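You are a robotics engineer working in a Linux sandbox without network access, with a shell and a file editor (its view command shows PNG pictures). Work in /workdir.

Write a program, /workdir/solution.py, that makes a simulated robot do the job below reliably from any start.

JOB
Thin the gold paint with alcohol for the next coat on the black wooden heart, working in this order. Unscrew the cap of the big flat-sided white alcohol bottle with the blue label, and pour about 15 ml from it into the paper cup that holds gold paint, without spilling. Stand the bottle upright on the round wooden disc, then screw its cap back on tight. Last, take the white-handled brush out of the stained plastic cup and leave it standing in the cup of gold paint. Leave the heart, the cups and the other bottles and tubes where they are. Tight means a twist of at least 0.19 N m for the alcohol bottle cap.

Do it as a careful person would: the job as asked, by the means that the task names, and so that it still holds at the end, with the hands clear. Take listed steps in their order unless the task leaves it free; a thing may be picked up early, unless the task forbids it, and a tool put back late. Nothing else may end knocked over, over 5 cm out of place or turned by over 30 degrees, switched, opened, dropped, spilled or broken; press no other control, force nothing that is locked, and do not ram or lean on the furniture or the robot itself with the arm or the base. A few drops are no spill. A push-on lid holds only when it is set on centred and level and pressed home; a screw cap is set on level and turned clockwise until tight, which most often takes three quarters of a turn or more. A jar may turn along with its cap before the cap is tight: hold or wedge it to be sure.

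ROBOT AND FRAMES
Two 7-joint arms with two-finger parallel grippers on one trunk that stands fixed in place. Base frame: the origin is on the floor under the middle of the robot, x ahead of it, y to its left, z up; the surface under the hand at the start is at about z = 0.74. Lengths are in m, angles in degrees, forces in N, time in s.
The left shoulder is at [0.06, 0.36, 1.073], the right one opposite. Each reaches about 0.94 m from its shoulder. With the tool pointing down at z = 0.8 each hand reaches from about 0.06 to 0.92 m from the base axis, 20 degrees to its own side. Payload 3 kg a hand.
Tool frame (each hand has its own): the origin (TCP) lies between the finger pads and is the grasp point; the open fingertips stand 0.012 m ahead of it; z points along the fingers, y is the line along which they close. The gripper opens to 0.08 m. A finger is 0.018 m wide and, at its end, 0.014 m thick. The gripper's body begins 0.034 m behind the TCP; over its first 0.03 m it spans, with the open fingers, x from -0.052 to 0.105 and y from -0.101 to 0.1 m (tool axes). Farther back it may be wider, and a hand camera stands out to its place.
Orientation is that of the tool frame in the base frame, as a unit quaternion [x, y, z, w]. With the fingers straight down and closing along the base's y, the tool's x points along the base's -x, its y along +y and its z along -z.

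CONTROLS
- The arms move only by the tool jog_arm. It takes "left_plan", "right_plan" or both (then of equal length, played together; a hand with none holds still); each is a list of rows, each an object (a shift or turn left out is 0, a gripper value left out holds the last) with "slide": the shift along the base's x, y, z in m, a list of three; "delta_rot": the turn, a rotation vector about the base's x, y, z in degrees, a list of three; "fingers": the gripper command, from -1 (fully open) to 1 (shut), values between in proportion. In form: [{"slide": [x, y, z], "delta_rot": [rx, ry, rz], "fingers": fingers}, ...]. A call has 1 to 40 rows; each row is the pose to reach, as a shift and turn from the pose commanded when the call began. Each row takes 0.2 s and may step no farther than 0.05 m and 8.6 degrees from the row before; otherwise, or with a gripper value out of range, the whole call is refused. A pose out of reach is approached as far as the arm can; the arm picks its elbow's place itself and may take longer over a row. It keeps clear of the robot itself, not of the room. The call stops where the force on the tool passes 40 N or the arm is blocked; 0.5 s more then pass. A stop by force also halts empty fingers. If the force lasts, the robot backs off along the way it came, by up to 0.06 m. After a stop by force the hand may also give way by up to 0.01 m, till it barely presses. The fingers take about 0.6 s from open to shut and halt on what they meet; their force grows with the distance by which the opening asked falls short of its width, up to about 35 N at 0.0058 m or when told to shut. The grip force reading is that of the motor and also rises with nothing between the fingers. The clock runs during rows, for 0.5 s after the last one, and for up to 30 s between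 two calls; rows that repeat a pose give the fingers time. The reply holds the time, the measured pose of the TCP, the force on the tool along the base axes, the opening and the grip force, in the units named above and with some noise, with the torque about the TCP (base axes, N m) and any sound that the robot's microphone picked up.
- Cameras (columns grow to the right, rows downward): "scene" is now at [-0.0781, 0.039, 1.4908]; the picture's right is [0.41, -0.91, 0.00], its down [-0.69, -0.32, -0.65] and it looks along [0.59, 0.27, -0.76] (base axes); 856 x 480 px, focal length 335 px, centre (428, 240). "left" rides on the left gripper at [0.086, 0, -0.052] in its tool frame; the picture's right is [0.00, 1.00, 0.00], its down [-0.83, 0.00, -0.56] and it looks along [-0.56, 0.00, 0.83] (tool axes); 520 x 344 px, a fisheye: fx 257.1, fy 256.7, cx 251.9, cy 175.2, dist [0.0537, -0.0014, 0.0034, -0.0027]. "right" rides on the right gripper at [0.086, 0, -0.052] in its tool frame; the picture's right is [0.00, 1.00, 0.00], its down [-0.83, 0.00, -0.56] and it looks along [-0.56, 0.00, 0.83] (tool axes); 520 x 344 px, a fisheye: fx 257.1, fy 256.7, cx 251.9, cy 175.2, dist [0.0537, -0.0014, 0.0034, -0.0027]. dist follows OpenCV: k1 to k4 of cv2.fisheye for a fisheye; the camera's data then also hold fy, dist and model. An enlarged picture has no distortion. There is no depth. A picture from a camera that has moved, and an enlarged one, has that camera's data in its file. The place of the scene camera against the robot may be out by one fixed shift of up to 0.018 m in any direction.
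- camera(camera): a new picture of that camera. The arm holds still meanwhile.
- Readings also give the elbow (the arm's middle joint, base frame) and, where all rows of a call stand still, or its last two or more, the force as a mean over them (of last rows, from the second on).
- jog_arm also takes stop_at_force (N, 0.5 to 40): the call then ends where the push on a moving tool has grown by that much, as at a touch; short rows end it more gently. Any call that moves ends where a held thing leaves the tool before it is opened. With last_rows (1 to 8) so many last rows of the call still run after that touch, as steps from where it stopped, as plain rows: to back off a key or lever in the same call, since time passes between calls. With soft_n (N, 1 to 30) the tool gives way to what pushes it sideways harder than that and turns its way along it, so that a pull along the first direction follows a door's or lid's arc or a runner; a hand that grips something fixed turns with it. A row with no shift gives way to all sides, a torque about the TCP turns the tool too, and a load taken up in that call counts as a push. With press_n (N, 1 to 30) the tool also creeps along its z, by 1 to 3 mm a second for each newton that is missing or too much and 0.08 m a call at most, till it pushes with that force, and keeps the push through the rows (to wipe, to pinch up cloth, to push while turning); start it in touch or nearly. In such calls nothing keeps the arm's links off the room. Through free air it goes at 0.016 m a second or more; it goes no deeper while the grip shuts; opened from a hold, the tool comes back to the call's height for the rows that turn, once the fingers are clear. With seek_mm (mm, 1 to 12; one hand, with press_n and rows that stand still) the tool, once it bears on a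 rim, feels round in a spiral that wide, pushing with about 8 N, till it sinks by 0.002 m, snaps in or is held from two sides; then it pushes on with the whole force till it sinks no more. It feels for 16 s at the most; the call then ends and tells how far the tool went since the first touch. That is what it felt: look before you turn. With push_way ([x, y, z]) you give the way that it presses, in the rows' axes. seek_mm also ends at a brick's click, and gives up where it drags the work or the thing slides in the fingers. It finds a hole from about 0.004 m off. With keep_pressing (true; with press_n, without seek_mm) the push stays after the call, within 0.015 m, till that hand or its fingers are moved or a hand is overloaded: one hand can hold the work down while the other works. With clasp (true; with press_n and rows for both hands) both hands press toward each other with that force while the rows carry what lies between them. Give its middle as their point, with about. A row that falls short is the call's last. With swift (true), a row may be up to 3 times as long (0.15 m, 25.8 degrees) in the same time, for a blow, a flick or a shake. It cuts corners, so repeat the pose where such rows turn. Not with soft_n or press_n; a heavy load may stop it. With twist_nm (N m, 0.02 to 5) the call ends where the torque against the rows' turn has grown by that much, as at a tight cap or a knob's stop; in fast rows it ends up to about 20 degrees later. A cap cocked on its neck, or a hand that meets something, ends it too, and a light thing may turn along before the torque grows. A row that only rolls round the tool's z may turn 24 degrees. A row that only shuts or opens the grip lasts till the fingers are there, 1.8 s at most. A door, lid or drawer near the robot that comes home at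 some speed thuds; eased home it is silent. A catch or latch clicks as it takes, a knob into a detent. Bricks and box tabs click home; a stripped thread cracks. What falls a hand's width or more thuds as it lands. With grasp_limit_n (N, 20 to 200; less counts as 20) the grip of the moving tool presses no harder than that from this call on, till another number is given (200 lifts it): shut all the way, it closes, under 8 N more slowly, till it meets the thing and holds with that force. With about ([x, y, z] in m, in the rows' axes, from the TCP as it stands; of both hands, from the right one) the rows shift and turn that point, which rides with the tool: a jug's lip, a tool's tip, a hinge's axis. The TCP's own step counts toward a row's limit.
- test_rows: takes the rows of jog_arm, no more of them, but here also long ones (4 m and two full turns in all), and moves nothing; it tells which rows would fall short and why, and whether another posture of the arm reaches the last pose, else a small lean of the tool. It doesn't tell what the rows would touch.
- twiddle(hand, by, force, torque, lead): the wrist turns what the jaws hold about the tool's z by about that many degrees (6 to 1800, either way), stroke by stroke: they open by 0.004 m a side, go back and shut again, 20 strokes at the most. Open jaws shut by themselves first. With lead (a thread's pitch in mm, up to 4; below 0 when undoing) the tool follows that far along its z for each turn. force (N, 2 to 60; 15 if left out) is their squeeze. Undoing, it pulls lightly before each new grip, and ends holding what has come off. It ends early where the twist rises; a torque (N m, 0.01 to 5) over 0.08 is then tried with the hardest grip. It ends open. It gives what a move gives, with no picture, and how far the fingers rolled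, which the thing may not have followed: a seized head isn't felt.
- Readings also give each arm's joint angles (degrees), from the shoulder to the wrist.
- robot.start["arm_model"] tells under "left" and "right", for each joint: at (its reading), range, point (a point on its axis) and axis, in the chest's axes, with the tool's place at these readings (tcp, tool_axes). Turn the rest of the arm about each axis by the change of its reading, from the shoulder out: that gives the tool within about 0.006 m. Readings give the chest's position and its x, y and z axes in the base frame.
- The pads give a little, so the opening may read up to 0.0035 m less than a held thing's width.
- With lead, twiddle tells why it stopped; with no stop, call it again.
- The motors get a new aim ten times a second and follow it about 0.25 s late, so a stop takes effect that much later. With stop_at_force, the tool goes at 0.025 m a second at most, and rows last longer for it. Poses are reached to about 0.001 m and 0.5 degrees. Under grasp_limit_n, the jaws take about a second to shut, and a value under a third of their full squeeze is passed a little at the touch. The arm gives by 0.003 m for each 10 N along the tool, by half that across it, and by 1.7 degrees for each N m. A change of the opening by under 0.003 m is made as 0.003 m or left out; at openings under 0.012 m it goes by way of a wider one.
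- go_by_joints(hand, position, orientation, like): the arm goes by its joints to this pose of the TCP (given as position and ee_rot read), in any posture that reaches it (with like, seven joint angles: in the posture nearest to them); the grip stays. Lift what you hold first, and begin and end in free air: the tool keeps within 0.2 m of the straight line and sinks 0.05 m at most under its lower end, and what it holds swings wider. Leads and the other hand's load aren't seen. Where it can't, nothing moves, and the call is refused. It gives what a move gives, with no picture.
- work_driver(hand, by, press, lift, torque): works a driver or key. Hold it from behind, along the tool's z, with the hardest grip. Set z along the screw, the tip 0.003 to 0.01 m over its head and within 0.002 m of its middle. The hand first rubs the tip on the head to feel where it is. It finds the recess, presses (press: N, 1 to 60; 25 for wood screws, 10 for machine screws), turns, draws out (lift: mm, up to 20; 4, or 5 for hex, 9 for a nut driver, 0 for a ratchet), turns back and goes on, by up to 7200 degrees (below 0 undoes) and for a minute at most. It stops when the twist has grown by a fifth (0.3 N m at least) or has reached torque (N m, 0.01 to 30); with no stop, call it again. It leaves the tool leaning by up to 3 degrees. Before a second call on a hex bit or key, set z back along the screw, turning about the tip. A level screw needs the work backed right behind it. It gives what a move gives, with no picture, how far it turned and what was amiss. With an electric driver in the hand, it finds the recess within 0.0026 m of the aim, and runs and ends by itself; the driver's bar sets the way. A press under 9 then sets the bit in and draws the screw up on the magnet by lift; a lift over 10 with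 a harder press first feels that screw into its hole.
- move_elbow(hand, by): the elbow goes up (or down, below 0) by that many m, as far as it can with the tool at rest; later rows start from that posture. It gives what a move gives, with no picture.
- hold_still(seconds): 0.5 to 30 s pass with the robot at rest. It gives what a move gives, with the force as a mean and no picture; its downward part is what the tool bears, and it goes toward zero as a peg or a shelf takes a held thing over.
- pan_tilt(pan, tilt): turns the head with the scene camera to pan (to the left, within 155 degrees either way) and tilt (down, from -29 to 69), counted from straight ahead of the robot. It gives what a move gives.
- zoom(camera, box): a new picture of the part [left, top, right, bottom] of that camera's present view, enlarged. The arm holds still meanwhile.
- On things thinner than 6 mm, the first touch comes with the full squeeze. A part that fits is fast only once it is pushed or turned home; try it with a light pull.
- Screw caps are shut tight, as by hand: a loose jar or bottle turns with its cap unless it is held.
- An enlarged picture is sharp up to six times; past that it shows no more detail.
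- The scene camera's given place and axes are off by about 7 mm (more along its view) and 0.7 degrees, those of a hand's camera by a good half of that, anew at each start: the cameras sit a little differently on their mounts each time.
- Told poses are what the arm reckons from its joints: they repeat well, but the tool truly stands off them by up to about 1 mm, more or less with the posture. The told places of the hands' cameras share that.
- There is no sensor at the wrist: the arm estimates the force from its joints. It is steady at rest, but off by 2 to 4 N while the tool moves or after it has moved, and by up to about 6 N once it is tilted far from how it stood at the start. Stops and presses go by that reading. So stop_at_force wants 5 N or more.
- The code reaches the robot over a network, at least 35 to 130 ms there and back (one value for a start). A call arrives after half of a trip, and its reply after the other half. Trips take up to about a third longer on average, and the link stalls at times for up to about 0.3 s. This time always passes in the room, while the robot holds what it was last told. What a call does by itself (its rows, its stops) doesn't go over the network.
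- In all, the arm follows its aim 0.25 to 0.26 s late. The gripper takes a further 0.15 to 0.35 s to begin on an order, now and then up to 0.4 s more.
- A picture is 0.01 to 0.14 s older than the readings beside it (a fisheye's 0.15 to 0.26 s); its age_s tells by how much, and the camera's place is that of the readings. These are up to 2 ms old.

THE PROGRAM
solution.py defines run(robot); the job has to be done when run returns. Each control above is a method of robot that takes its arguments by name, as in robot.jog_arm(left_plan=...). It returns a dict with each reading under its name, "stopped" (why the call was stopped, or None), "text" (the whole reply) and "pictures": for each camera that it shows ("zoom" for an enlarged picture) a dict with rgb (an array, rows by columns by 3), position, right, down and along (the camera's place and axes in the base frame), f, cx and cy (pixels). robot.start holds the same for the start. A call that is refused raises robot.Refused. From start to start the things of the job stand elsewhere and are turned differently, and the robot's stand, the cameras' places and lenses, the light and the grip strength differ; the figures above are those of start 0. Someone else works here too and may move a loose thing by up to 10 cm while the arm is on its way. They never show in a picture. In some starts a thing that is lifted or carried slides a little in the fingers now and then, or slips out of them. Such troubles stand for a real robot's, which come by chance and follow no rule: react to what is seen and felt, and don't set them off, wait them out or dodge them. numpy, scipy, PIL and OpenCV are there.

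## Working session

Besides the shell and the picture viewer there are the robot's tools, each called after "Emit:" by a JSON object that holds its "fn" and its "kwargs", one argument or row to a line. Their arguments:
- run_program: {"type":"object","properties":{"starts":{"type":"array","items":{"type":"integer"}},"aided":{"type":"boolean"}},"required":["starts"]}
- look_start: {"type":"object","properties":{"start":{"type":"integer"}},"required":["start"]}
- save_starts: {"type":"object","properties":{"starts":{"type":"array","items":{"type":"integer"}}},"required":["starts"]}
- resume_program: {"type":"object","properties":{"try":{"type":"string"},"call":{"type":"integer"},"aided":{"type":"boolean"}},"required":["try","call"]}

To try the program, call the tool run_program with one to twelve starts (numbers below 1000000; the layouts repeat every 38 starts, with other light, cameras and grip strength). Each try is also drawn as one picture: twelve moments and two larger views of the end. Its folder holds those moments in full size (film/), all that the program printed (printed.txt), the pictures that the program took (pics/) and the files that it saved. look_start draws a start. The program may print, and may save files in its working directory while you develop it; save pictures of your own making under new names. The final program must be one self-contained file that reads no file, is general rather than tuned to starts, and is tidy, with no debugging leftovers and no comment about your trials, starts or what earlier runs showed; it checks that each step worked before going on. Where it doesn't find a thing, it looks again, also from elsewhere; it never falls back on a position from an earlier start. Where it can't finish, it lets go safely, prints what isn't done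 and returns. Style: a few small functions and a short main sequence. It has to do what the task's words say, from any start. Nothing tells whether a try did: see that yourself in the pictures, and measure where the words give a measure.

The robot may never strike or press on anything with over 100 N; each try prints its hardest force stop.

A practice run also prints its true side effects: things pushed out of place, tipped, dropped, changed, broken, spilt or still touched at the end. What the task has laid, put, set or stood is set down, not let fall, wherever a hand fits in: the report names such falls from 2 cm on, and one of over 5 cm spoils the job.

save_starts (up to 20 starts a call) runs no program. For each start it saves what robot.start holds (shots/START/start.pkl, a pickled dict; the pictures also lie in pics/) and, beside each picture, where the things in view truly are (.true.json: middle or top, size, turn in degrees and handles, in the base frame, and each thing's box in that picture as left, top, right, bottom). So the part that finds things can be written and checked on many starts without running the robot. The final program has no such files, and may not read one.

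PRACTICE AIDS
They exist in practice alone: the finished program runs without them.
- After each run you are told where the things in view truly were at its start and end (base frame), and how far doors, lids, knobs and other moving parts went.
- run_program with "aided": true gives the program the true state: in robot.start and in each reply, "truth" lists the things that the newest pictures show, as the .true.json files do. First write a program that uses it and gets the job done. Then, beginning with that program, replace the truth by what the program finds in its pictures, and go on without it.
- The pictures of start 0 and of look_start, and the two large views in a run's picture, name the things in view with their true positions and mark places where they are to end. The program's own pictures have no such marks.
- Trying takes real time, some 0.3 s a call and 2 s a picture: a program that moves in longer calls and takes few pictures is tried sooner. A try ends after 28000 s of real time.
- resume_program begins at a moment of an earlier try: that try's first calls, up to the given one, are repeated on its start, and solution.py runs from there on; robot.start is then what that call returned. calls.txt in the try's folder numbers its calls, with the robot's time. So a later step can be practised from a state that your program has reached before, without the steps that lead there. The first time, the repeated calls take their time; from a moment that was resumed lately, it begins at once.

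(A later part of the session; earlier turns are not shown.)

Emit:
{"fn": "run_program", "kwargs": {
  "starts": [51,43,46,55,38,69]
}}

```text
start 51: the program ran to its end; ended at 858 s after 481 calls; force stops 0; side effects: none; picture: runs/024_start51/film.png
truly, at the start (base frame, m): alcohol bottle middle [0.93, 0.114, 0.823], turned 92.0 degrees; gold paint cup middle [0.499, 0.133, 0.768], turned 99.0 degrees; round blank middle [0.35, -0.15, 0.743], turned -14.0 degrees; art brush middle [0.822, 0.133, 0.814], turned 179.0 degrees; gold paint flip lid middle [0.532, -0.154, 0.836], turned to -0.0 degrees (shut 0.0, open 150.0); pearl paint flip lid middle [0.557, -0.098, 0.836], turned to -0.0 degrees (shut 0.0, open 150.0); gold paint cap middle [0.532, -0.154, 0.824], turned -1.0 degrees; pearl paint cap middle [0.557, -0.098, 0.824], turned -5.0 degrees; gold paint bottle middle [0.532, -0.154, 0.784], turned -1.0 degrees; pearl paint bottle middle [0.557, -0.098, 0.784], turned -5.0 degrees; red paint tube middle [0.623, 0.16, 0.83], turned 173.0 degrees; texture paste tube middle [0.68, 0.189, 0.837], turned 169.0 degrees; red stir stick middle [0.577, 0.046, 0.791], turned -20.0 degrees; portion cup middle [0.694, -0.17, 0.766], turned 161.0 degrees; tube cap middle [0.623, 0.16, 0.751], turned 173.0 degrees; red paint cup middle [0.585, 0.061, 0.768], turned -6.0 degrees
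truly, at the end (base frame, m): alcohol bottle middle [0.349, -0.135, 0.829], turned 142.0 degrees; gold paint cup middle [0.499, 0.134, 0.768], turned 99.0 degrees; round blank middle [0.35, -0.15, 0.743], turned -14.0 degrees; art brush middle [0.5, 0.104, 0.812], turned 109.0 degrees; tote lid middle [0.525, 0.645, 0.886], turned -90.0 degrees
truly, parts that move: gold paint flip lid turns from 0 (shut) to 150 (open) degrees: -0 at the start, -0 to -0 on the way, -0 at the end; pearl paint flip lid turns from 0 (shut) to 150 (open) degrees: -0 at the start, -0 to -0 on the way, -0 at the end; box lid turns from 0 (shut) to 170 (open) degrees: -0 at the start, -0 to -0 on the way, -0 at the end
[1 t=10] [2 t=266] slid alcoh 7 t=313; dose right [30. 35.] slid alcoh 11 t=353; slid alcoh 5 t=382; slid alcoh 4 t=388; 83.3: 1.2 -2.5 -1.8 -2.1; 85.8: 7.0 8.4 8.4; 85.1: 10.7 11.7 13.1 13.1; 84.4: 11.4 8.0 9.7 9.0 9.0; 86.7: 18.8 20.2 19.9; paint 11.2 h 0.034 [3 t=443] slid alcoh 6 t=464; < stand_on_disc set_down t=471> Trouble: the alcohol bottle finds nothing to stand on.
slid alcoh 5 t=528; [4 t=583] screwed 455 two [5 t=789] slid brush 5 t=828; The job is done.

start 43: the program ran to its end; ended at 1048 s after 581 calls; force stops 0; side effects: none; picture: runs/024_start43/film.png
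truly, at the start (base frame, m): alcohol bottle middle [0.936, 0.164, 0.823], turned -101.0 degrees; gold paint cup middle [0.719, -0.009, 0.768], turned 84.0 degrees; round blank middle [0.261, -0.014, 0.743], turned -50.0 degrees; art brush middle [0.822, 0.133, 0.814], turned 179.0 degrees; gold paint flip lid middle [0.532, -0.154, 0.836], turned to -0.0 degrees (shut 0.0, open 150.0); pearl paint flip lid middle [0.557, -0.098, 0.836], turned to -0.0 degrees (shut 0.0, open 150.0); gold paint cap middle [0.532, -0.154, 0.824], turned -1.0 degrees; pearl paint cap middle [0.557, -0.098, 0.824], turned -5.0 degrees; red paint tube middle [0.623, 0.16, 0.83], turned 173.0 degrees; texture paste tube middle [0.68, 0.189, 0.837], turned 169.0 degrees; gold paint bottle middle [0.532, -0.154, 0.784], turned -1.0 degrees; pearl paint bottle middle [0.557, -0.098, 0.784], turned -5.0 degrees; tube cap middle [0.623, 0.16, 0.751], turned 173.0 degrees; red stir stick middle [0.577, 0.046, 0.791], turned -20.0 degrees; tube cap middle [0.68, 0.189, 0.754], turned 169.0 degrees; portion cup middle [0.694, -0.17, 0.766], turned 161.0 degrees
truly, at the end (base frame, m): alcohol bottle middle [0.257, -0.014, 0.829], turned -32.0 degrees; gold paint cup middle [0.719, -0.008, 0.768], turned 84.0 degrees; round blank middle [0.26, -0.014, 0.743], turned -50.0 degrees; art brush middle [0.734, 0.017, 0.812], turned 136.0 degrees; tote lid middle [0.525, 0.645, 0.886], turned -90.0 degrees
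truly, parts that move: gold paint flip lid turns from 0 (shut) to 150 (open) degrees: -0 at the start, -0 to -0 on the way, -0 at the end; pearl paint flip lid turns from 0 (shut) to 150 (open) degrees: -0 at the start, -0 to -0 on the way, -0 at the end; box lid turns from 0 (shut) to 170 (open) degrees: -0 at the start, -0 to -0 on the way, -0 at the end; blue paint flip lid turns from 0 (shut) to 150 (open) degrees: -0 at the start, -0 to -0 on the way, -0 at the end; spinner switch turns from 9 (shut) to -9 (open) degrees: 9 at the start, 9 to 9 on the way, 9 at the end; alcohol sprayer trigger turns from 0 (shut) to 20 (open) degrees: -0 at the start, -0 to -0 on the way, -0 at the end
[1 t=9] [2 t=269] dose right [310.  35.] slid alcoh 6 t=347; 53.7: 0.6 0.6; 58.6: 1.9 0.6 0.6; slid alcoh 4 t=371; slid alcoh 8 t=381; 74.4: -0.6 -0.6; 85.3: 2.9 2.2 2.2; 86.4: 9.5 9.2; 86.4: 10.5 11.6 11.9; 86.9: 16.9 16.1 16.5; paint 12.7 h 0.035 [3 t=434]   REFUSED go_by_joints it found no way there; nothing moved
  REFUSED go_by_joints it found no way there; nothing moved
  REFUSED go_by_joints it found no way there; nothing moved
  REFUSED go_by_joints it found no way there; nothing moved
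< stand_on_disc approach travel t=474> Trouble: the left arm finds no clear way.
  stopped: jog_arm stopped in row 5 (right hand): the held thing left the tool; the commanded pose is now the measured one
< stand_on_disc take_up take lift t=573> Trouble: the right hand is stopped as it lifts.
[4 t=774]   REFUSED go_by_joints it found no way there; nothing moved
  REFUSED go_by_joints it found no way there; nothing moved
< close_bottle steady park park travel t=794> Trouble: the right arm finds no clear way.
  REFUSED go_by_joints it found no way there; nothing moved
screwed 445 two [5 t=999] slid brush 7 t=1027; The job is done.

start 46: the program ran to its end; ended at 882 s after 494 calls; force stops 0; side effects: none; picture: runs/024_start46/film.png
truly, at the start (base frame, m): alcohol bottle middle [0.955, 0.423, 0.823], turned -8.0 degrees; gold paint cup middle [0.672, 0.002, 0.768], turned -7.0 degrees; round blank middle [0.361, 0.009, 0.743], turned -131.0 degrees; art brush middle [0.77, 0.393, 0.814], turned -136.0 degrees; texture paste tube middle [0.63, 0.332, 0.837], turned -146.0 degrees; red paint tube middle [0.611, 0.271, 0.83], turned -142.0 degrees; tube cap middle [0.63, 0.332, 0.754], turned -146.0 degrees; tube cap middle [0.611, 0.271, 0.751], turned -142.0 degrees; gold paint flip lid middle [0.768, -0.015, 0.836], turned to -0.0 degrees (shut 0.0, open 150.0); tote lid middle [0.304, 0.655, 0.886], turned -50.0 degrees; pearl paint flip lid middle [0.746, 0.042, 0.836], turned to -0.0 degrees (shut 0.0, open 150.0); gold paint cap middle [0.768, -0.015, 0.824], turned 44.0 degrees; pearl paint cap middle [0.746, 0.042, 0.824], turned 40.0 degrees; silver stir stick middle [0.727, 0.308, 0.791], turned 132.0 degrees; silver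 paint cup middle [0.714, 0.297, 0.768], turned 31.0 degrees; red stir stick middle [0.659, 0.158, 0.791], turned 25.0 degrees
truly, at the end (base frame, m): alcohol bottle middle [0.365, 0.013, 0.829], turned 136.0 degrees; gold paint cup middle [0.672, 0.001, 0.768], turned -7.0 degrees; round blank middle [0.362, 0.01, 0.743], turned -131.0 degrees; art brush middle [0.673, 0.03, 0.812], turned 175.0 degrees; tote lid middle [0.304, 0.655, 0.886], turned -50.0 degrees
truly, parts that move: gold paint flip lid turns from 0 (shut) to 150 (open) degrees: -0 at the start, -0 to -0 on the way, -0 at the end; pearl paint flip lid turns from 0 (shut) to 150 (open) degrees: -0 at the start, -0 to -0 on the way, -0 at the end; box lid turns from 0 (shut) to 170 (open) degrees: -0 at the start, -0 to -0 on the way, -0 at the end
[1 t=8] [2 t=254] slid alcoh 16 t=298; < pour take_up take t=298> Trouble: the bottle slides in the fingers.
dose right [110.   0.] 65.5: 0.9 1.2; 69.7: 0.0 0.0; 75.0: 0.6 0.0 0.0; slid alcoh 5 t=431; 76.1: -0.3 0.0; 81.5: 1.2 0.9; 83.5: 2.2 1.9; 85.4: 7.0 7.7 7.7; 85.7: 12.8 13.1; 84.8: 13.8 15.2 15.2; paint 11.2 h 0.032 [3 t=475] slid alcoh 34 t=500; < stand_on_disc set_down t=506> Trouble: the alcohol bottle finds nothing to stand on.
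slid alcoh 7 t=568; [4 t=620]   stopped: jog_arm stopped in row 1 (left hand): it sank and bears again, or is held from two sides; the commanded pose is now the measured one
screwed 445 two [5 t=804] slid brush 4 t=863; The job is done.

start 55: the program ran to its end; ended at 858 s after 509 calls; force stops 0; side effects: none; picture: runs/024_start55/film.png
truly, at the start (base frame, m): alcohol bottle middle [0.237, -0.344, 0.823], turned 101.0 degrees; gold paint cup middle [0.49, -0.324, 0.768], turned 2.0 degrees; round blank middle [0.91, -0.36, 0.743], turned 123.0 degrees; art brush middle [0.428, -0.483, 0.814], turned -1.0 degrees; texture paste tube middle [0.571, -0.539, 0.837], turned -11.0 degrees; alcohol bottle cap middle [0.237, -0.344, 0.902], turned 101.0 degrees; painted heart middle [0.503, -0.093, 0.795], turned 90.0 degrees; silver stir stick middle [0.518, -0.454, 0.791], turned -93.0 degrees; portion cup middle [0.436, -0.028, 0.766], turned -37.0 degrees; stained cup middle [0.428, -0.457, 0.771], turned 159.0 degrees; red paint tube middle [0.627, -0.51, 0.83], turned -7.0 degrees; alcohol sprayer trigger middle [0.285, 0.244, 0.92], turned to -0.0 degrees (shut 0.0, open 20.0); silver paint cup middle [0.536, -0.455, 0.768], turned 166.0 degrees; portion cup middle [0.445, -0.188, 0.766], turned -28.0 degrees; portion cup middle [0.556, -0.179, 0.766], turned -19.0 degrees; tube cap middle [0.57, -0.539, 0.754], turned -11.0 degrees
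truly, at the end (base frame, m): alcohol bottle middle [0.906, -0.355, 0.829], turned 2.0 degrees; gold paint cup middle [0.491, -0.324, 0.768], turned 1.0 degrees; round blank middle [0.918, -0.36, 0.743], turned 117.0 degrees; art brush middle [0.515, -0.308, 0.812], turned 132.0 degrees; pearl paint flip lid middle [0.693, -0.252, 0.836], turned to -0.0 degrees (shut 0.0, open 150.0); portion cup middle [0.556, -0.179, 0.766], turned -19.0 degrees; pearl paint cap middle [0.693, -0.252, 0.824], turned 175.0 degrees; pearl paint bottle middle [0.693, -0.252, 0.784], turned 175.0 degrees; gold paint flip lid middle [0.718, -0.196, 0.836], turned to -0.0 degrees (shut 0.0, open 150.0); silver stir stick middle [0.518, -0.454, 0.791], turned -93.0 degrees; gold paint cap middle [0.718, -0.196, 0.824], turned 180.0 degrees; red stir stick middle [0.673, -0.395, 0.791], turned 160.0 degrees; painted heart middle [0.503, -0.093, 0.795], turned 90.0 degrees; silver paint cup middle [0.536, -0.455, 0.768], turned 166.0 degrees; red paint cup middle [0.665, -0.411, 0.768], turned 174.0 degrees; gold paint bottle middle [0.718, -0.196, 0.784], turned 180.0 degrees
truly, parts that move: alcohol sprayer trigger turns from 0 (shut) to 20 (open) degrees: -0 at the start, -0 to -0 on the way, -0 at the end; gold paint flip lid turns from 0 (shut) to 150 (open) degrees: -0 at the start, -0 to -0 on the way, -0 at the end; pearl paint flip lid turns from 0 (shut) to 150 (open) degrees: -0 at the start, -0 to -0 on the way, -0 at the end; medium pump slides from 0 (shut) to 13 (open) mm: -0 at the start, -0 to -0 on the way, -0 at the end; heat tool switch turns from 9 (shut) to -9 (open) degrees: 9 at the start, 9 to 9 on the way, 9 at the end; box lid turns from 0 (shut) to 170 (open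) degrees: -0 at the start, -0 to -0 on the way, -0 at the end
[1 t=9] [2 t=254] slid alcoh 9 t=297; < pour take_up take t=297> Trouble: the bottle slides in the fingers.
dose right [150.  35.] 57.7: -0.6 -0.6; slid alcoh 5 t=424; 64.3: 0.3 -0.6 -0.6; 67.0: 0.3 0.0; 69.1: -0.6 0.0 -0.6 -0.6; 71.8: 0.0 0.0; slid alcoh 10 t=448; slid alcoh 5 t=457; 82.2: 2.9 3.9 3.5; 83.2: 10.3 11.0 11.0; 82.7: 7.5 13.1 13.1; 82.9: 15.9 16.3; paint 13.7 h 0.056 [3 t=497] slid alcoh 11 t=518; [4 t=557] screwed 483 one [5 t=794] slid brush 9 t=843; < move_brush stand_brush withdraw park park travel t=851> Trouble: the left arm finds no clear way.
Trouble: the left arm finds no clear way.
Trouble: the left arm finds no clear way.
Trouble: the left arm finds no clear way.
Not done: stand the brush in the gold paint

start 38: the program ran to its end; ended at 711 s after 408 calls; force stops 0; side effects: none; picture: runs/024_start38/film.png
truly, at the start (base frame, m): alcohol bottle middle [0.819, 0.558, 0.823], turned -83.0 degrees; gold paint cup middle [0.539, 0.196, 0.768], turned -119.0 degrees; round blank middle [0.524, -0.097, 0.743], turned -38.0 degrees; art brush middle [0.77, 0.393, 0.814], turned -136.0 degrees; tote lid middle [0.304, 0.655, 0.886], turned -50.0 degrees; texture paste tube middle [0.63, 0.332, 0.837], turned -146.0 degrees; red paint tube middle [0.611, 0.272, 0.83], turned -142.0 degrees; pearl paint flip lid middle [0.746, 0.042, 0.836], turned to -0.0 degrees (shut 0.0, open 150.0); tube cap middle [0.63, 0.332, 0.754], turned -146.0 degrees; tube cap middle [0.61, 0.272, 0.751], turned -142.0 degrees; pearl paint cap middle [0.746, 0.043, 0.824], turned 40.0 degrees; gold paint flip lid middle [0.768, -0.015, 0.836], turned to -0.0 degrees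 (shut 0.0, open 150.0); red stir stick middle [0.659, 0.158, 0.791], turned 25.0 degrees; gold paint cap middle [0.768, -0.015, 0.824], turned 45.0 degrees; red paint cup middle [0.653, 0.175, 0.768], turned 39.0 degrees; pearl paint bottle middle [0.746, 0.043, 0.784], turned 40.0 degrees
truly, at the end (base frame, m): alcohol bottle middle [0.521, -0.094, 0.829], turned -43.0 degrees; gold paint cup middle [0.539, 0.195, 0.768], turned -119.0 degrees; round blank middle [0.525, -0.096, 0.743], turned -38.0 degrees; art brush middle [0.554, 0.17, 0.812], turned 149.0 degrees; tote lid middle [0.304, 0.655, 0.886], turned -50.0 degrees
truly, parts that move: pearl paint flip lid turns from 0 (shut) to 150 (open) degrees: -0 at the start, -0 to -0 on the way, -0 at the end; gold paint flip lid turns from 0 (shut) to 150 (open) degrees: -0 at the start, -0 to -0 on the way, -0 at the end; box lid turns from 0 (shut) to 170 (open) degrees: -0 at the start, -0 to -0 on the way, -0 at the end
[1 t=9] [2 t=250] slid alcoh 6 t=299; dose right [120.   0.] 62.8: -0.3 0.3 -0.3 -0.3; 67.9: 0.6 0.3; slid alcoh 7 t=357; 74.4: 0.6 0.3; slid alcoh 5 t=365; 78.2: 1.5 1.2; 83.1: 2.5 2.5; 84.9: 6.7 7.6 7.6; 85.4: 8.6 7.6 14.1 14.1; paint 10.2 h 0.038 [3 t=405] slid alcoh 4 t=427; [4 t=473]   stopped: jog_arm stopped in row 1 (left hand): it sank and bears again, or is held from two sides; the commanded pose is now the measured one
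screwed 446 two [5 t=654] slid brush 5 t=692; The job is done.

start 69: the program ran to its end; ended at 682 s after 396 calls; force stops 0; side effects: none; picture: runs/024_start69/film.png
truly, at the start (base frame, m): alcohol bottle middle [0.959, 0.249, 0.823], turned 70.0 degrees; gold paint cup middle [0.848, 0.093, 0.768], turned -110.0 degrees; round blank middle [0.248, 0.151, 0.743], turned -51.0 degrees; art brush middle [0.822, 0.233, 0.814], turned 179.0 degrees; gold paint flip lid middle [0.532, -0.054, 0.836], turned to -0.0 degrees (shut 0.0, open 150.0); gold paint cap middle [0.532, -0.054, 0.824], turned -1.0 degrees; pearl paint flip lid middle [0.557, 0.002, 0.836], turned to -0.0 degrees (shut 0.0, open 150.0); red paint tube middle [0.624, 0.26, 0.83], turned 173.0 degrees; pearl paint cap middle [0.557, 0.002, 0.824], turned -5.0 degrees; texture paste tube middle [0.68, 0.289, 0.837], turned 169.0 degrees; red stir stick middle [0.577, 0.146, 0.791], turned -20.0 degrees; gold paint bottle middle [0.532, -0.054, 0.784], turned -1.0 degrees; pearl paint bottle middle [0.557, 0.002, 0.784], turned -5.0 degrees; red paint cup middle [0.586, 0.161, 0.768], turned -6.0 degrees; portion cup middle [0.694, -0.071, 0.766], turned 161.0 degrees; tube cap middle [0.624, 0.26, 0.751], turned 173.0 degrees
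truly, at the end (base frame, m): alcohol bottle middle [0.249, 0.148, 0.829], turned -31.0 degrees; gold paint cup middle [0.849, 0.093, 0.768], turned -110.0 degrees; round blank middle [0.248, 0.151, 0.743], turned -52.0 degrees; art brush middle [0.822, 0.083, 0.813], turned 117.0 degrees; tote lid middle [0.525, 0.745, 0.886], turned -90.0 degrees
truly, parts that move: gold paint flip lid turns from 0 (shut) to 150 (open) degrees: -0 at the start, -0 to -0 on the way, -0 at the end; pearl paint flip lid turns from 0 (shut) to 150 (open) degrees: -0 at the start, -0 to -0 on the way, -0 at the end; box lid turns from 0 (shut) to 170 (open) degrees: -0 at the start, -0 to -0 on the way, -0 at the end; alcohol sprayer trigger turns from 0 (shut) to 20 (open) degrees: -0 at the start, -0 to -0 on the way, -0 at the end; medium pump slides from 0 (shut) to 13 (open) mm: -0 at the start, -0 to -0 on the way, -0 at the end
[1 t=9] [2 t=259] dose left [250.  35.] 81.1: 5.2 5.2; 81.6: 7.9 9.2 9.2; 82.4: 13.4 14.4 14.4; paint 13.4 h 0.04 [3 t=383] [4 t=447] screwed 447 two [5 t=631] slid brush 10 t=661; The job is done.
```

```bash
cd /workdir; ls; wc -l src/*.py; ls runs | tail -20; ls /tmp/py; cat /tmp/py
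```

```text
__pycache__
dev
pics
runs
shots
solution.py
src
start0
   78 src/10_base.py
  318 src/20_arm.py
   93 src/25_view.py
  241 src/28_things.py
   55 src/29_calibrate.py
  113 src/30_room.py
   90 src/35_survey.py
  119 src/40_handling.py
  161 src/50_open.py
   51 src/55_carry.py
  116 src/60_pour.py
   95 src/70_close.py
   39 src/80_brush.py
   65 src/90_main.py
 1634 total
017_start51
017_start55
018_start43
018_start51
019_start43
019_start51
019_start55
020_start51
021_start51
022_start43
022_start46
022_start51
022_start55
023_start55
024_start38
024_start43
024_start46
024_start51
024_start55
024_start69
/tmp/py
#!/bin/bash
cd /workdir/dev; PYTHONPATH=$PYTHONPATH:/workdir/dev exec python3 "$@"
```

```bash
cd /workdir; cat src/10_base.py src/20_arm.py
```

```text
"""Thin the gold paint: open the alcohol bottle, pour 15 ml, stand it on the disc, cap it, move the brush.

The hand cameras survey the table, calibrate themselves on it and map what stands there.
Every reach is then planned against that map, and every step is checked by sight or touch.
"""
import contextlib
import copy
import functools
import itertools

import cv2
import numpy as np
from scipy import ndimage, optimize, spatial
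from scipy.spatial.transform import Rotation

TABLE = 0.74
UP = np.array([0.0, 0.0, 1.0])
RNG = np.random.default_rng(0)


class Trouble(Exception):
    """A step could not be done."""


# ---------------------------------------------------------------- geometry

def unit(v):
    v = np.asarray(v, float)
    return v / (np.linalg.norm(v, axis=-1, keepdims=True) + 1e-12)


def turn(x=0.0, y=0.0, z=0.0):
    """The pose that turns by this rotation vector (degrees)."""
    return pose(rotation=Rotation.from_rotvec([x, y, z], degrees=True).as_matrix())


def pose(position=(0, 0, 0), rotation=np.eye(3)):
    T = np.eye(4)
    T[:3, :3], T[:3, 3] = rotation, position
    return T


def apply(T, points):
    """Points (n, 3) carried by one pose or by a stack of poses."""
    return points @ np.swapaxes(T[..., :3, :3], -1, -2) + T[..., None, :3, 3]


def raised(T, height):
    return pose(UP * height) @ T


def difference(a, b):
    """Shift and rotation vector (degrees) that lead from pose a to pose b."""
    rotation = Rotation.from_matrix(b[:3, :3] @ a[:3, :3].T)
    return b[:3, 3] - a[:3, 3], rotation.as_rotvec(degrees=True)


def between(a, b, count):
    """count poses on the straight way from a (left out) to b."""
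    shift, spin = difference(a, b)
    return [pose(a[:3, 3] + s * shift, turn(*s * spin)[:3, :3] @ a[:3, :3])
            for s in np.linspace(0, 1, count + 1)[1:]]


def slant(pitch, camera_up=True):
    """A tool that points along +x, pitch degrees below level, its jaws closing level."""
    return turn(y=90 + pitch) @ turn(z=180 * camera_up)


def ring(radius, height=0.0, count=32):
    a = np.linspace(0, 2 * np.pi, count, endpoint=False)
    return np.stack([radius * np.cos(a), radius * np.sin(a), np.full(count, height)], 1)


def ranked(scores, limit=None):
    """Indices of the finite scores, best first."""
    order = np.argsort(-scores)
    return order[np.isfinite(scores[order])][:limit]


# ---------------------------------------------------------------- the arms

CAMERA = pose([0.086, 0, -0.052]) @ turn(y=-34.25) @ turn(z=90)   # in the tool frame
# Balls that cover the hand: x, y, z in the tool frame, and radius.
HAND = np.array([(0, y, z, 0.024) for z in (-0.056, -0.092) for y in np.linspace(-0.083, 0.083, 7)]
                + [(0, 0, z, 0.048) for z in (-0.135, -0.175, -0.215, -0.255)]
                + [(-0.039, y, z, 0.018) for y in (-0.0105, 0.0105) for z in (-0.0525, -0.0735)]
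                + [(0.092, 0, -0.065, 0.021), (0.058, 0, -0.082, 0.013), (0, -0.068, -0.128, 0.029), (0, 0.068, -0.128, 0.029)])
# Balls that cover the links: at a joint, then so far along two joint axes (mirrored for the other arm), and radius.
LINKS = [(1, 1, 0.06, 2, 0, 0.08), (1, 1, -0.06, 2, 0, 0.08), (2, 1, 0, 2, 0, 0.07),
         (3, 3, 0.055, 4, 0, 0.072), (3, 3, -0.055, 4, 0, 0.072),
         (4, 4, 0.37, 5, 0, 0.065), (4, 4, 0.30, 5, 0, 0.062), (4, 4, 0.24, 5, 0.005, 0.06),
         (4, 4, 0.18, 5, 0.045, 0.052), (4, 4, 0.12, 5, 0.072, 0.046), (4, 4, 0.06, 5, 0.082, 0.05),
         (4, 4, 0, 5, 0.075, 0.062), (4, 4, 0, 5, 0.01, 0.058)]
FINGER = [(0.007, 0.005, 0.012), (0.011, -0.007, 0.014), (0.019, -0.02, 0.016), (0.024, -0.032, 0.016)]
NO_LOAD = np.zeros((0, 4))
OPEN = 0.08
ELBOW_FOLD = 160       # bent farther, the arm comes too near itself
PARKED = np.array([-40, -38, 0, 132, 0, 86, -40.0])


class Arm:
    """One arm: its kinematics, its clearance from the room, and its moves."""

    def __init__(self, robot, state, side, room):
        self.robot, self.state, self.side, self.room = robot, state, side, room
        self.sign = 1 if side == 'left' else -1
        model, chest = state['arm_model'][side], np.array(state['chest position'])
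        self.zero = np.array(model['at'])
        self.low, self.high = np.array(model['range']).T
        self.high[3] = ELBOW_FOLD
        self.points, self.axes = model['point'] + chest, unit(model['axis'])
        self.tool = pose(model['tcp'] + chest, Rotation.from_matrix(np.transpose(model['tool_axes'])).as_matrix())
        self.column = np.array([(*self.points[0, :2], z, 0.095) for z in np.arange(TABLE + 0.05, 1.1, 0.07)])
        self.rest = self.bulk(PARKED, opening=OPEN, load=NO_LOAD)
        self.other = None
        self.held = None
        self.grasp = np.eye(4)       # pose of what the hand holds, in the tool frame
        self.mount = np.eye(4)       # true pose of the hand camera in its nominal frame

    def read(self, name):
        return np.array(self.state[f'{self.side}_{name}'])

    @property
    def joints(self):
        return self.read('joint angles')

    @property
    def pose(self):
        return pose(self.read('position'), Rotation.from_quat(self.read('ee_rot')).as_matrix())

    @property
    def load(self):
        return NO_LOAD if self.held is None else self.held.carried(self.grasp)

    def forward(self, q):
        """Tool poses, joint points and joint axes for the postures q (n, 7)."""
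        angles = np.radians(np.atleast_2d(q) - self.zero)[:, :, None, None]
        R, t = np.tile(np.eye(3), (len(angles), 1, 1)), np.zeros((len(angles), 3))
        points, axes = np.empty((2, len(angles), 7, 3))
        for i, (point, axis) in enumerate(zip(self.points, self.axes)):
            K = np.cross(np.eye(3), axis)
            points[:, i], axes[:, i] = R @ point + t, R @ axis
            R = R @ (np.eye(3) + np.sin(angles[:, i]) * K + (1 - np.cos(angles[:, i])) * (K @ K))
            t = points[:, i] - R @ point
        T = np.tile(np.eye(4), (len(angles), 1, 1))
        T[:, :3, :3], T[:, :3, 3] = R, t
        return T @ self.tool, points, axes

    def solve(self, q, error, rows=slice(0, 6), rounds=6):
        """Least joint steps, as the robot takes them, that cancel these rows of error(tool poses)."""
        for _ in range(rounds):
            T, points, axes = self.forward(q)
            J = np.concatenate([np.cross(axes, T[:, None, :3, 3] - points), axes], 2)[:, :, rows]
            e = error(T)
            gram = J.transpose(0, 2, 1) @ J + 1e-4 * np.eye(J.shape[2])
            step = np.degrees(J @ np.linalg.solve(gram, e[..., None]))[..., 0]
            q = np.clip(q + step / np.maximum(1, np.abs(step).max(1, keepdims=True) / 25), self.low, self.high)
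        return q, np.abs(e).max(1) < 0.002

    def inverse(self, goals, q, rounds=6):
        def error(T):
            spin = Rotation.from_matrix(goals[:, :3, :3] @ T[:, :3, :3].transpose(0, 2, 1))
            return np.concatenate([goals[:, :3, 3] - T[:, :3, 3], spin.as_rotvec()], 1)
        return self.solve(q, error, rounds=rounds)

    def balls(self, q, opening=None, load=None):
        """Centres (n, k, 3) and radii (k) of balls over the links, the hand and its load, in that order."""
        half = (self.read('opening') if opening is None else opening) / 2
        fingers = [(0, s * (half + y), z, 0.012) for s in (-1, 1) for y, z in ((0.006, 0.003), (0.017, -0.021))]
        carried = np.vstack([HAND, fingers, self.load if load is None else load])
        T, points, axes = self.forward(q)
        links = [points[:, j] + self.sign * (s * axes[:, a] - t * axes[:, b]) for j, a, s, b, t, _ in LINKS]
        centres = np.concatenate([np.stack(links, 1), apply(T, carried[:, :3])], 1)
        return centres, np.concatenate([[link[-1] for link in LINKS], carried[:, 3]])

    def outline(self):
        """Balls (base frame) that cover what the hand camera sees of its own fingers."""
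        half = self.read('opening') / 2
        balls = np.array([(0, s * (half + y), z, r) for s in (-1, 1) for y, z, r in FINGER])
        return np.column_stack([apply(self.pose, balls[:, :3]), balls[:, 3]])

    def bulk(self, q=None, **how):
        """Balls (base frame) that cover the arm in these postures, or in its present one."""
        centres, radii = self.balls(self.joints if q is None else q, **how)
        return np.column_stack([centres.reshape(-1, 3), np.tile(radii, len(centres))])

    def clearance(self, q, opening=None, load=None, skip=(), partner=None, exact=False):
        """How far each posture keeps from the room (but for the things in skip) and from the robot.

        partner holds the balls to assume for the other arm. In exact moves the hand may come nearer."""
        centres, radii = self.balls(q, opening, load)
        body = len(LINKS) + len(HAND)
        rest = np.vstack([self.other.column, self.other.bulk() if partner is None else partner])
        gaps = ball_distance(centres, rest) - radii
        gaps[:, 2:] = np.minimum(gaps[:, 2:], self.room.distance(centres[:, 2:], [*skip, self.held, self.other.held]) - radii[2:])
        gaps[:, 8:] = np.minimum(gaps[:, 8:], ball_distance(centres[:, 8:], self.column) - radii[8:] - 0.01)
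        gaps[:, len(LINKS):] *= 1 + 0.3 * exact
        gaps[:, body:body + 4] *= 1 + 1.5 * exact
        return np.minimum(gaps.min(1), (centres[:, :body, 2] - radii[:body] - TABLE).min(1) * (1 + 1.5 * exact))

    def trace(self, paths, q, need, how):
        """Follow each path from near its posture in q: the score, whether the margins are kept, and the postures.

        The score grows with the clearance and the room left in the joints, and falls as the elbow swings out."""
        q, alive = self.inverse(paths[:, 0], q, 22)
        ways, score, kept = np.repeat(q[:, None], paths.shape[1], 1), np.full(len(q), np.inf), alive.copy()
        for step in range(paths.shape[1]):
            i = np.flatnonzero(alive)
            if not len(i):
                break
            last = ways[i, step - 1]
            ways[i, step], reached = self.inverse(paths[i, step], last, 5)
            q = ways[i, step]
            room = np.minimum(np.minimum(q - self.low, self.high - q).min(1), q[:, 3] - 30)
            gap = self.clearance(q, exact=True, **how)
            alive[i] = reached & (gap > need - 0.03) & (np.abs(q - last).max(1) < 35)
            kept[i] &= (gap > need) & (room > 500 * need)
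            score[i] = np.minimum(score[i], np.minimum(gap / 0.03, 1) + np.minimum(0.6, np.minimum(room / 40, room / 10 - 0.9)))
        score -= 0.0004 * np.abs(ways[:, 0] - self.joints).sum(1) + 0.003 * np.abs(ways[..., 2]).max(1)
        return np.where(alive, score, -np.inf), kept & alive, ways

    def postures(self, paths, need=0.01, seeds=12, **how):
        """For each path of tool poses (c, m, 4, 4), the score of the best way along it (-inf: none) and its postures.

        The search begins with random postures and then varies the most promising ones."""
        which = np.repeat(np.arange(len(paths)), seeds)
        q = RNG.uniform(self.low, self.high, (len(which), 7)) * [.6, .9, .7, 1, 1, .9, 1]
        q[:, 3], q[::seeds] = 110, self.joints
        best, ways = np.full(len(paths), -np.inf), np.zeros((*paths.shape[:2], 7))
        for spread in (25, 10, 0):
            score, kept, found = self.trace(paths[which], q, need, how)
            for i in ranked(np.where(kept, score, -np.inf)):
                if score[i] > best[which[i]]:
                    best[which[i]], ways[which[i]] = score[i], found[i]
            order = ranked(score)
            firsts = np.sort(np.unique(which[order], return_index=True)[1])
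            parents = np.repeat(order[firsts][:len(paths) // 6 + 3], seeds)
            if not len(parents):
                break
            which, q = which[parents], found[parents, 0] + RNG.normal(0, spread, (len(parents), 7))
        return best, ways

    def vantages(self, target, bearings=range(0, 360, 30), slopes=(45, 60, 75), reaches=(0.28, 0.38, 0.52), partner=None):
        """Postures, with their scores, in which the hand camera has a free sight of the target."""
        offsets = np.array([(turn(z=bearing) @ turn(y=-slope))[:3, 0] * reach
                            for bearing, slope, reach in itertools.product(bearings, slopes, reaches)])
        lines = target + np.linspace(0.35, 1, 12)[:, None] * offsets[:, None]
        partner = self.other.bulk() if partner is None else partner
        free = np.minimum(self.room.distance(lines), ball_distance(lines, partner)).min(1)
        tools = aimed(target + offsets, target)
        scores, ways = self.postures(tools[:, None], need=0.015, seeds=3, partner=partner)
        merits = np.where(free > 0.01, np.minimum(free / 0.04, 1), -np.inf) - 4 * np.linalg.norm(offsets, axis=1)
        return scores + np.repeat(merits, len(tools) // len(free)), ways

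    def route(self, goal, upright=None, count=24):
        """Postures that lead clear of everything to the posture goal, or None.

        upright is a direction in the tool frame that has to keep pointing up."""
        ends = np.array([self.joints, goal])
        heights = self.forward(ends)[0][:, 2, 3]
        s = np.linspace(0, 1, count)
        need = np.minimum(0.025, self.clearance(ends) - 0.002)
        if need[1] < -0.002:
            return None
        need = np.minimum(0.025, np.minimum(need[0] + 0.1 * s, need[1] + 0.1 * (1 - s)))
        for tries, spread in ((12, 10), (120, 45), (400, 80)):
            bend = np.linspace(0, 1, tries)[:, None, None] * np.sin(np.pi * s)[:, None]
            q = ends[0] + np.outer(s, ends[1] - ends[0]) + bend * RNG.normal(0, spread, (tries, 1, 7))
            z = (np.interp(s, [0, 1], heights) + bend[..., 0] * RNG.uniform(0, 0.3, (tries, 1))).ravel()

            def error(T):
                lean = [] if upright is None else np.cross(T[:, :3, :3] @ upright, UP).T[:2]
                return np.column_stack([z - T[:, 2, 3], *lean])
            q, ok = self.solve(q.reshape(-1, 7), error, slice(2, 3 if upright is None else 5), 10)
            ok &= self.clearance(q) > np.tile(need, tries)
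            q = q.reshape(tries, count, 7)
            q[:, -1] = goal
            steps = np.abs(np.diff(q, axis=1)).max(2)
            good = ok.reshape(tries, count)[:, 1:-1].all(1) & (steps.max(1) < 22)
            if good.any():
                return q[np.where(good, steps.sum(1), np.inf).argmin()]
        return None

    def call(self, control, **arguments):
        reply = getattr(self.robot, control)(**arguments)
        self.state.update(reply)
        if self.held is not None:
            self.held.pose = self.pose @ self.grasp
        return reply

    def follow(self, route, upright=None):
        """Drive along a route in hops short enough to stay on it."""
        tools, at = self.forward(route)[0], 0

        def straight(end):
            line = self.forward(np.linspace(route[at], route[end], end - at + 1))[0]
            stray = np.abs(line - tools[at:end + 1]).max(0)
            return stray[:3, 3].max() < 0.008 and stray[:3, :3].max() < (0.1 if upright is None else 0.05)
        while at < len(route) - 1:
            at = next(end for end in range(len(route) - 1, at, -1) if end == at + 1 or straight(end))
            reply = self.call('go_by_joints', hand=self.side, position=tools[at, :3, 3].tolist(),
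                              orientation=Rotation.from_matrix(tools[at, :3, :3]).as_quat().tolist(),
                              like=route[at].tolist())
            if reply['stopped']:
                raise Trouble(f'the {self.side} arm was stopped on its way: {reply["stopped"]}')

    def travel(self, scores, ways):
        """Go to the start of the best of these ways that can be reached; tells which."""
        upright = self.pose[2, :3] if isinstance(self.held, Bottle) else None
        for i in ranked(scores, 8):
            route = self.route(ways[i, 0], upright)
            if route is not None:
                try:
                    self.follow(route, upright)
                    return i
                except self.robot.Refused:
                    continue
        raise Trouble(f'the {self.side} arm finds no clear way')

    def move(self, *goals, speed=0.1, spin=25, opening=None, **options):
        """Straight moves through the goals at speed (m/s) and spin (degrees/s); tells why it stopped."""
        poses = [self.pose]
        for goal in goals:
            shift, angle = map(np.linalg.norm, difference(poses[-1], goal))
            poses += between(poses[-1], goal, int(np.ceil(max(shift / speed, angle / spin, 0.01) / 0.2)))
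        grip = {} if opening is None else {'fingers': 1 - 2 * opening / OPEN}
        for i in range(0, len(poses) - 1, 40):
            steps = [difference(poses[i], p) for p in poses[i + 1:i + 41]]
            rows = [{'slide': s.tolist(), 'delta_rot': r.tolist(), **grip} for s, r in steps]
            reply = self.call('jog_arm', **{f'{self.side}_plan': rows}, **options)
            if reply['stopped']:
                return reply['stopped']
            if 'out of reach' in reply['text'] and np.linalg.norm(difference(self.pose, poses[i + len(rows)])[0]) > 0.003:
                raise Trouble(f'the {self.side} arm falls short')
        return None

    def grip(self, opening, **options):
        """Set the jaws (0 shuts them); tells how far open they then are."""
        self.call('jog_arm', **{f'{self.side}_plan': [{'fingers': 1 - 2 * opening / OPEN}]}, **options)
        return float(self.read('opening'))

    def hold(self, thing):
        """Count the thing, as it now lies, as part of the hand."""
        self.held, self.grasp = thing, np.linalg.inv(self.pose) @ thing.pose

    def release(self, opening):
        self.held = None
        self.grip(opening)

    def lower(self, depth):
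        """Sink by depth at most, till the hand or its load bears on something; tells whether it did."""
        goal = raised(self.pose, -depth)
        for _ in range(4):
            height = self.pose[2, 3]
            stopped = self.move(goal, speed=0.01, stop_at_force=6)
            if not stopped or height - self.pose[2, 3] < 0.002:
                break
        return bool(stopped)

    def picture(self):
        self.call('hold_still', seconds=0.5)
        return View(self.robot.camera(camera=self.side)['pictures'][self.side], self)

    def look(self, thing):
        """A picture, and an enlarged one of the thing."""
        view = self.picture()
        return [view, view.enlarged((thing.place + thing.top) / 2, 0.045 + 0.3 * thing.circle[1] + thing.circle[0])]

    def park(self, alone=False):
        """Go up and out of the way; if the other arm bars that, it goes first."""
        try:
            if np.abs(self.joints - PARKED).max() > 8:
                self.travel(np.zeros(1), PARKED[None, None])
        except Trouble:
            if alone:
                raise
            self.other.park(True)
            self.park(True)


def aimed(eyes, targets, rolls=range(0, 360, 30)):
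    """Tool poses that put the hand camera at each eye, facing its target, in each of the rolls."""
    eyes, targets = np.broadcast_arrays(np.atleast_2d(eyes), targets)
    along = unit(targets - eyes)
    right = unit(np.cross(along, [0.6, 0.8, 0]))
    cameras = np.array([pose(*p) for p in zip(eyes, np.stack([right, np.cross(along, right), along], 2))])
    tools = np.array([turn(z=roll) @ turn(x=-10) @ np.linalg.inv(CAMERA) for roll in rolls])
    return (cameras[:, None] @ tools).reshape(-1, 4, 4)


def ball_distance(points, balls):
    """Distance of each point from the nearest of the balls (m, 4)."""
    parts = np.array_split(points.reshape(-1, 3), points.size * len(balls) // 6000000 + 1)
    gaps = [(spatial.distance.cdist(part, balls[:, :3]) - balls[:, 3]).min(1) for part in parts]
    return np.concatenate(gaps).reshape(points.shape[:-1])
```

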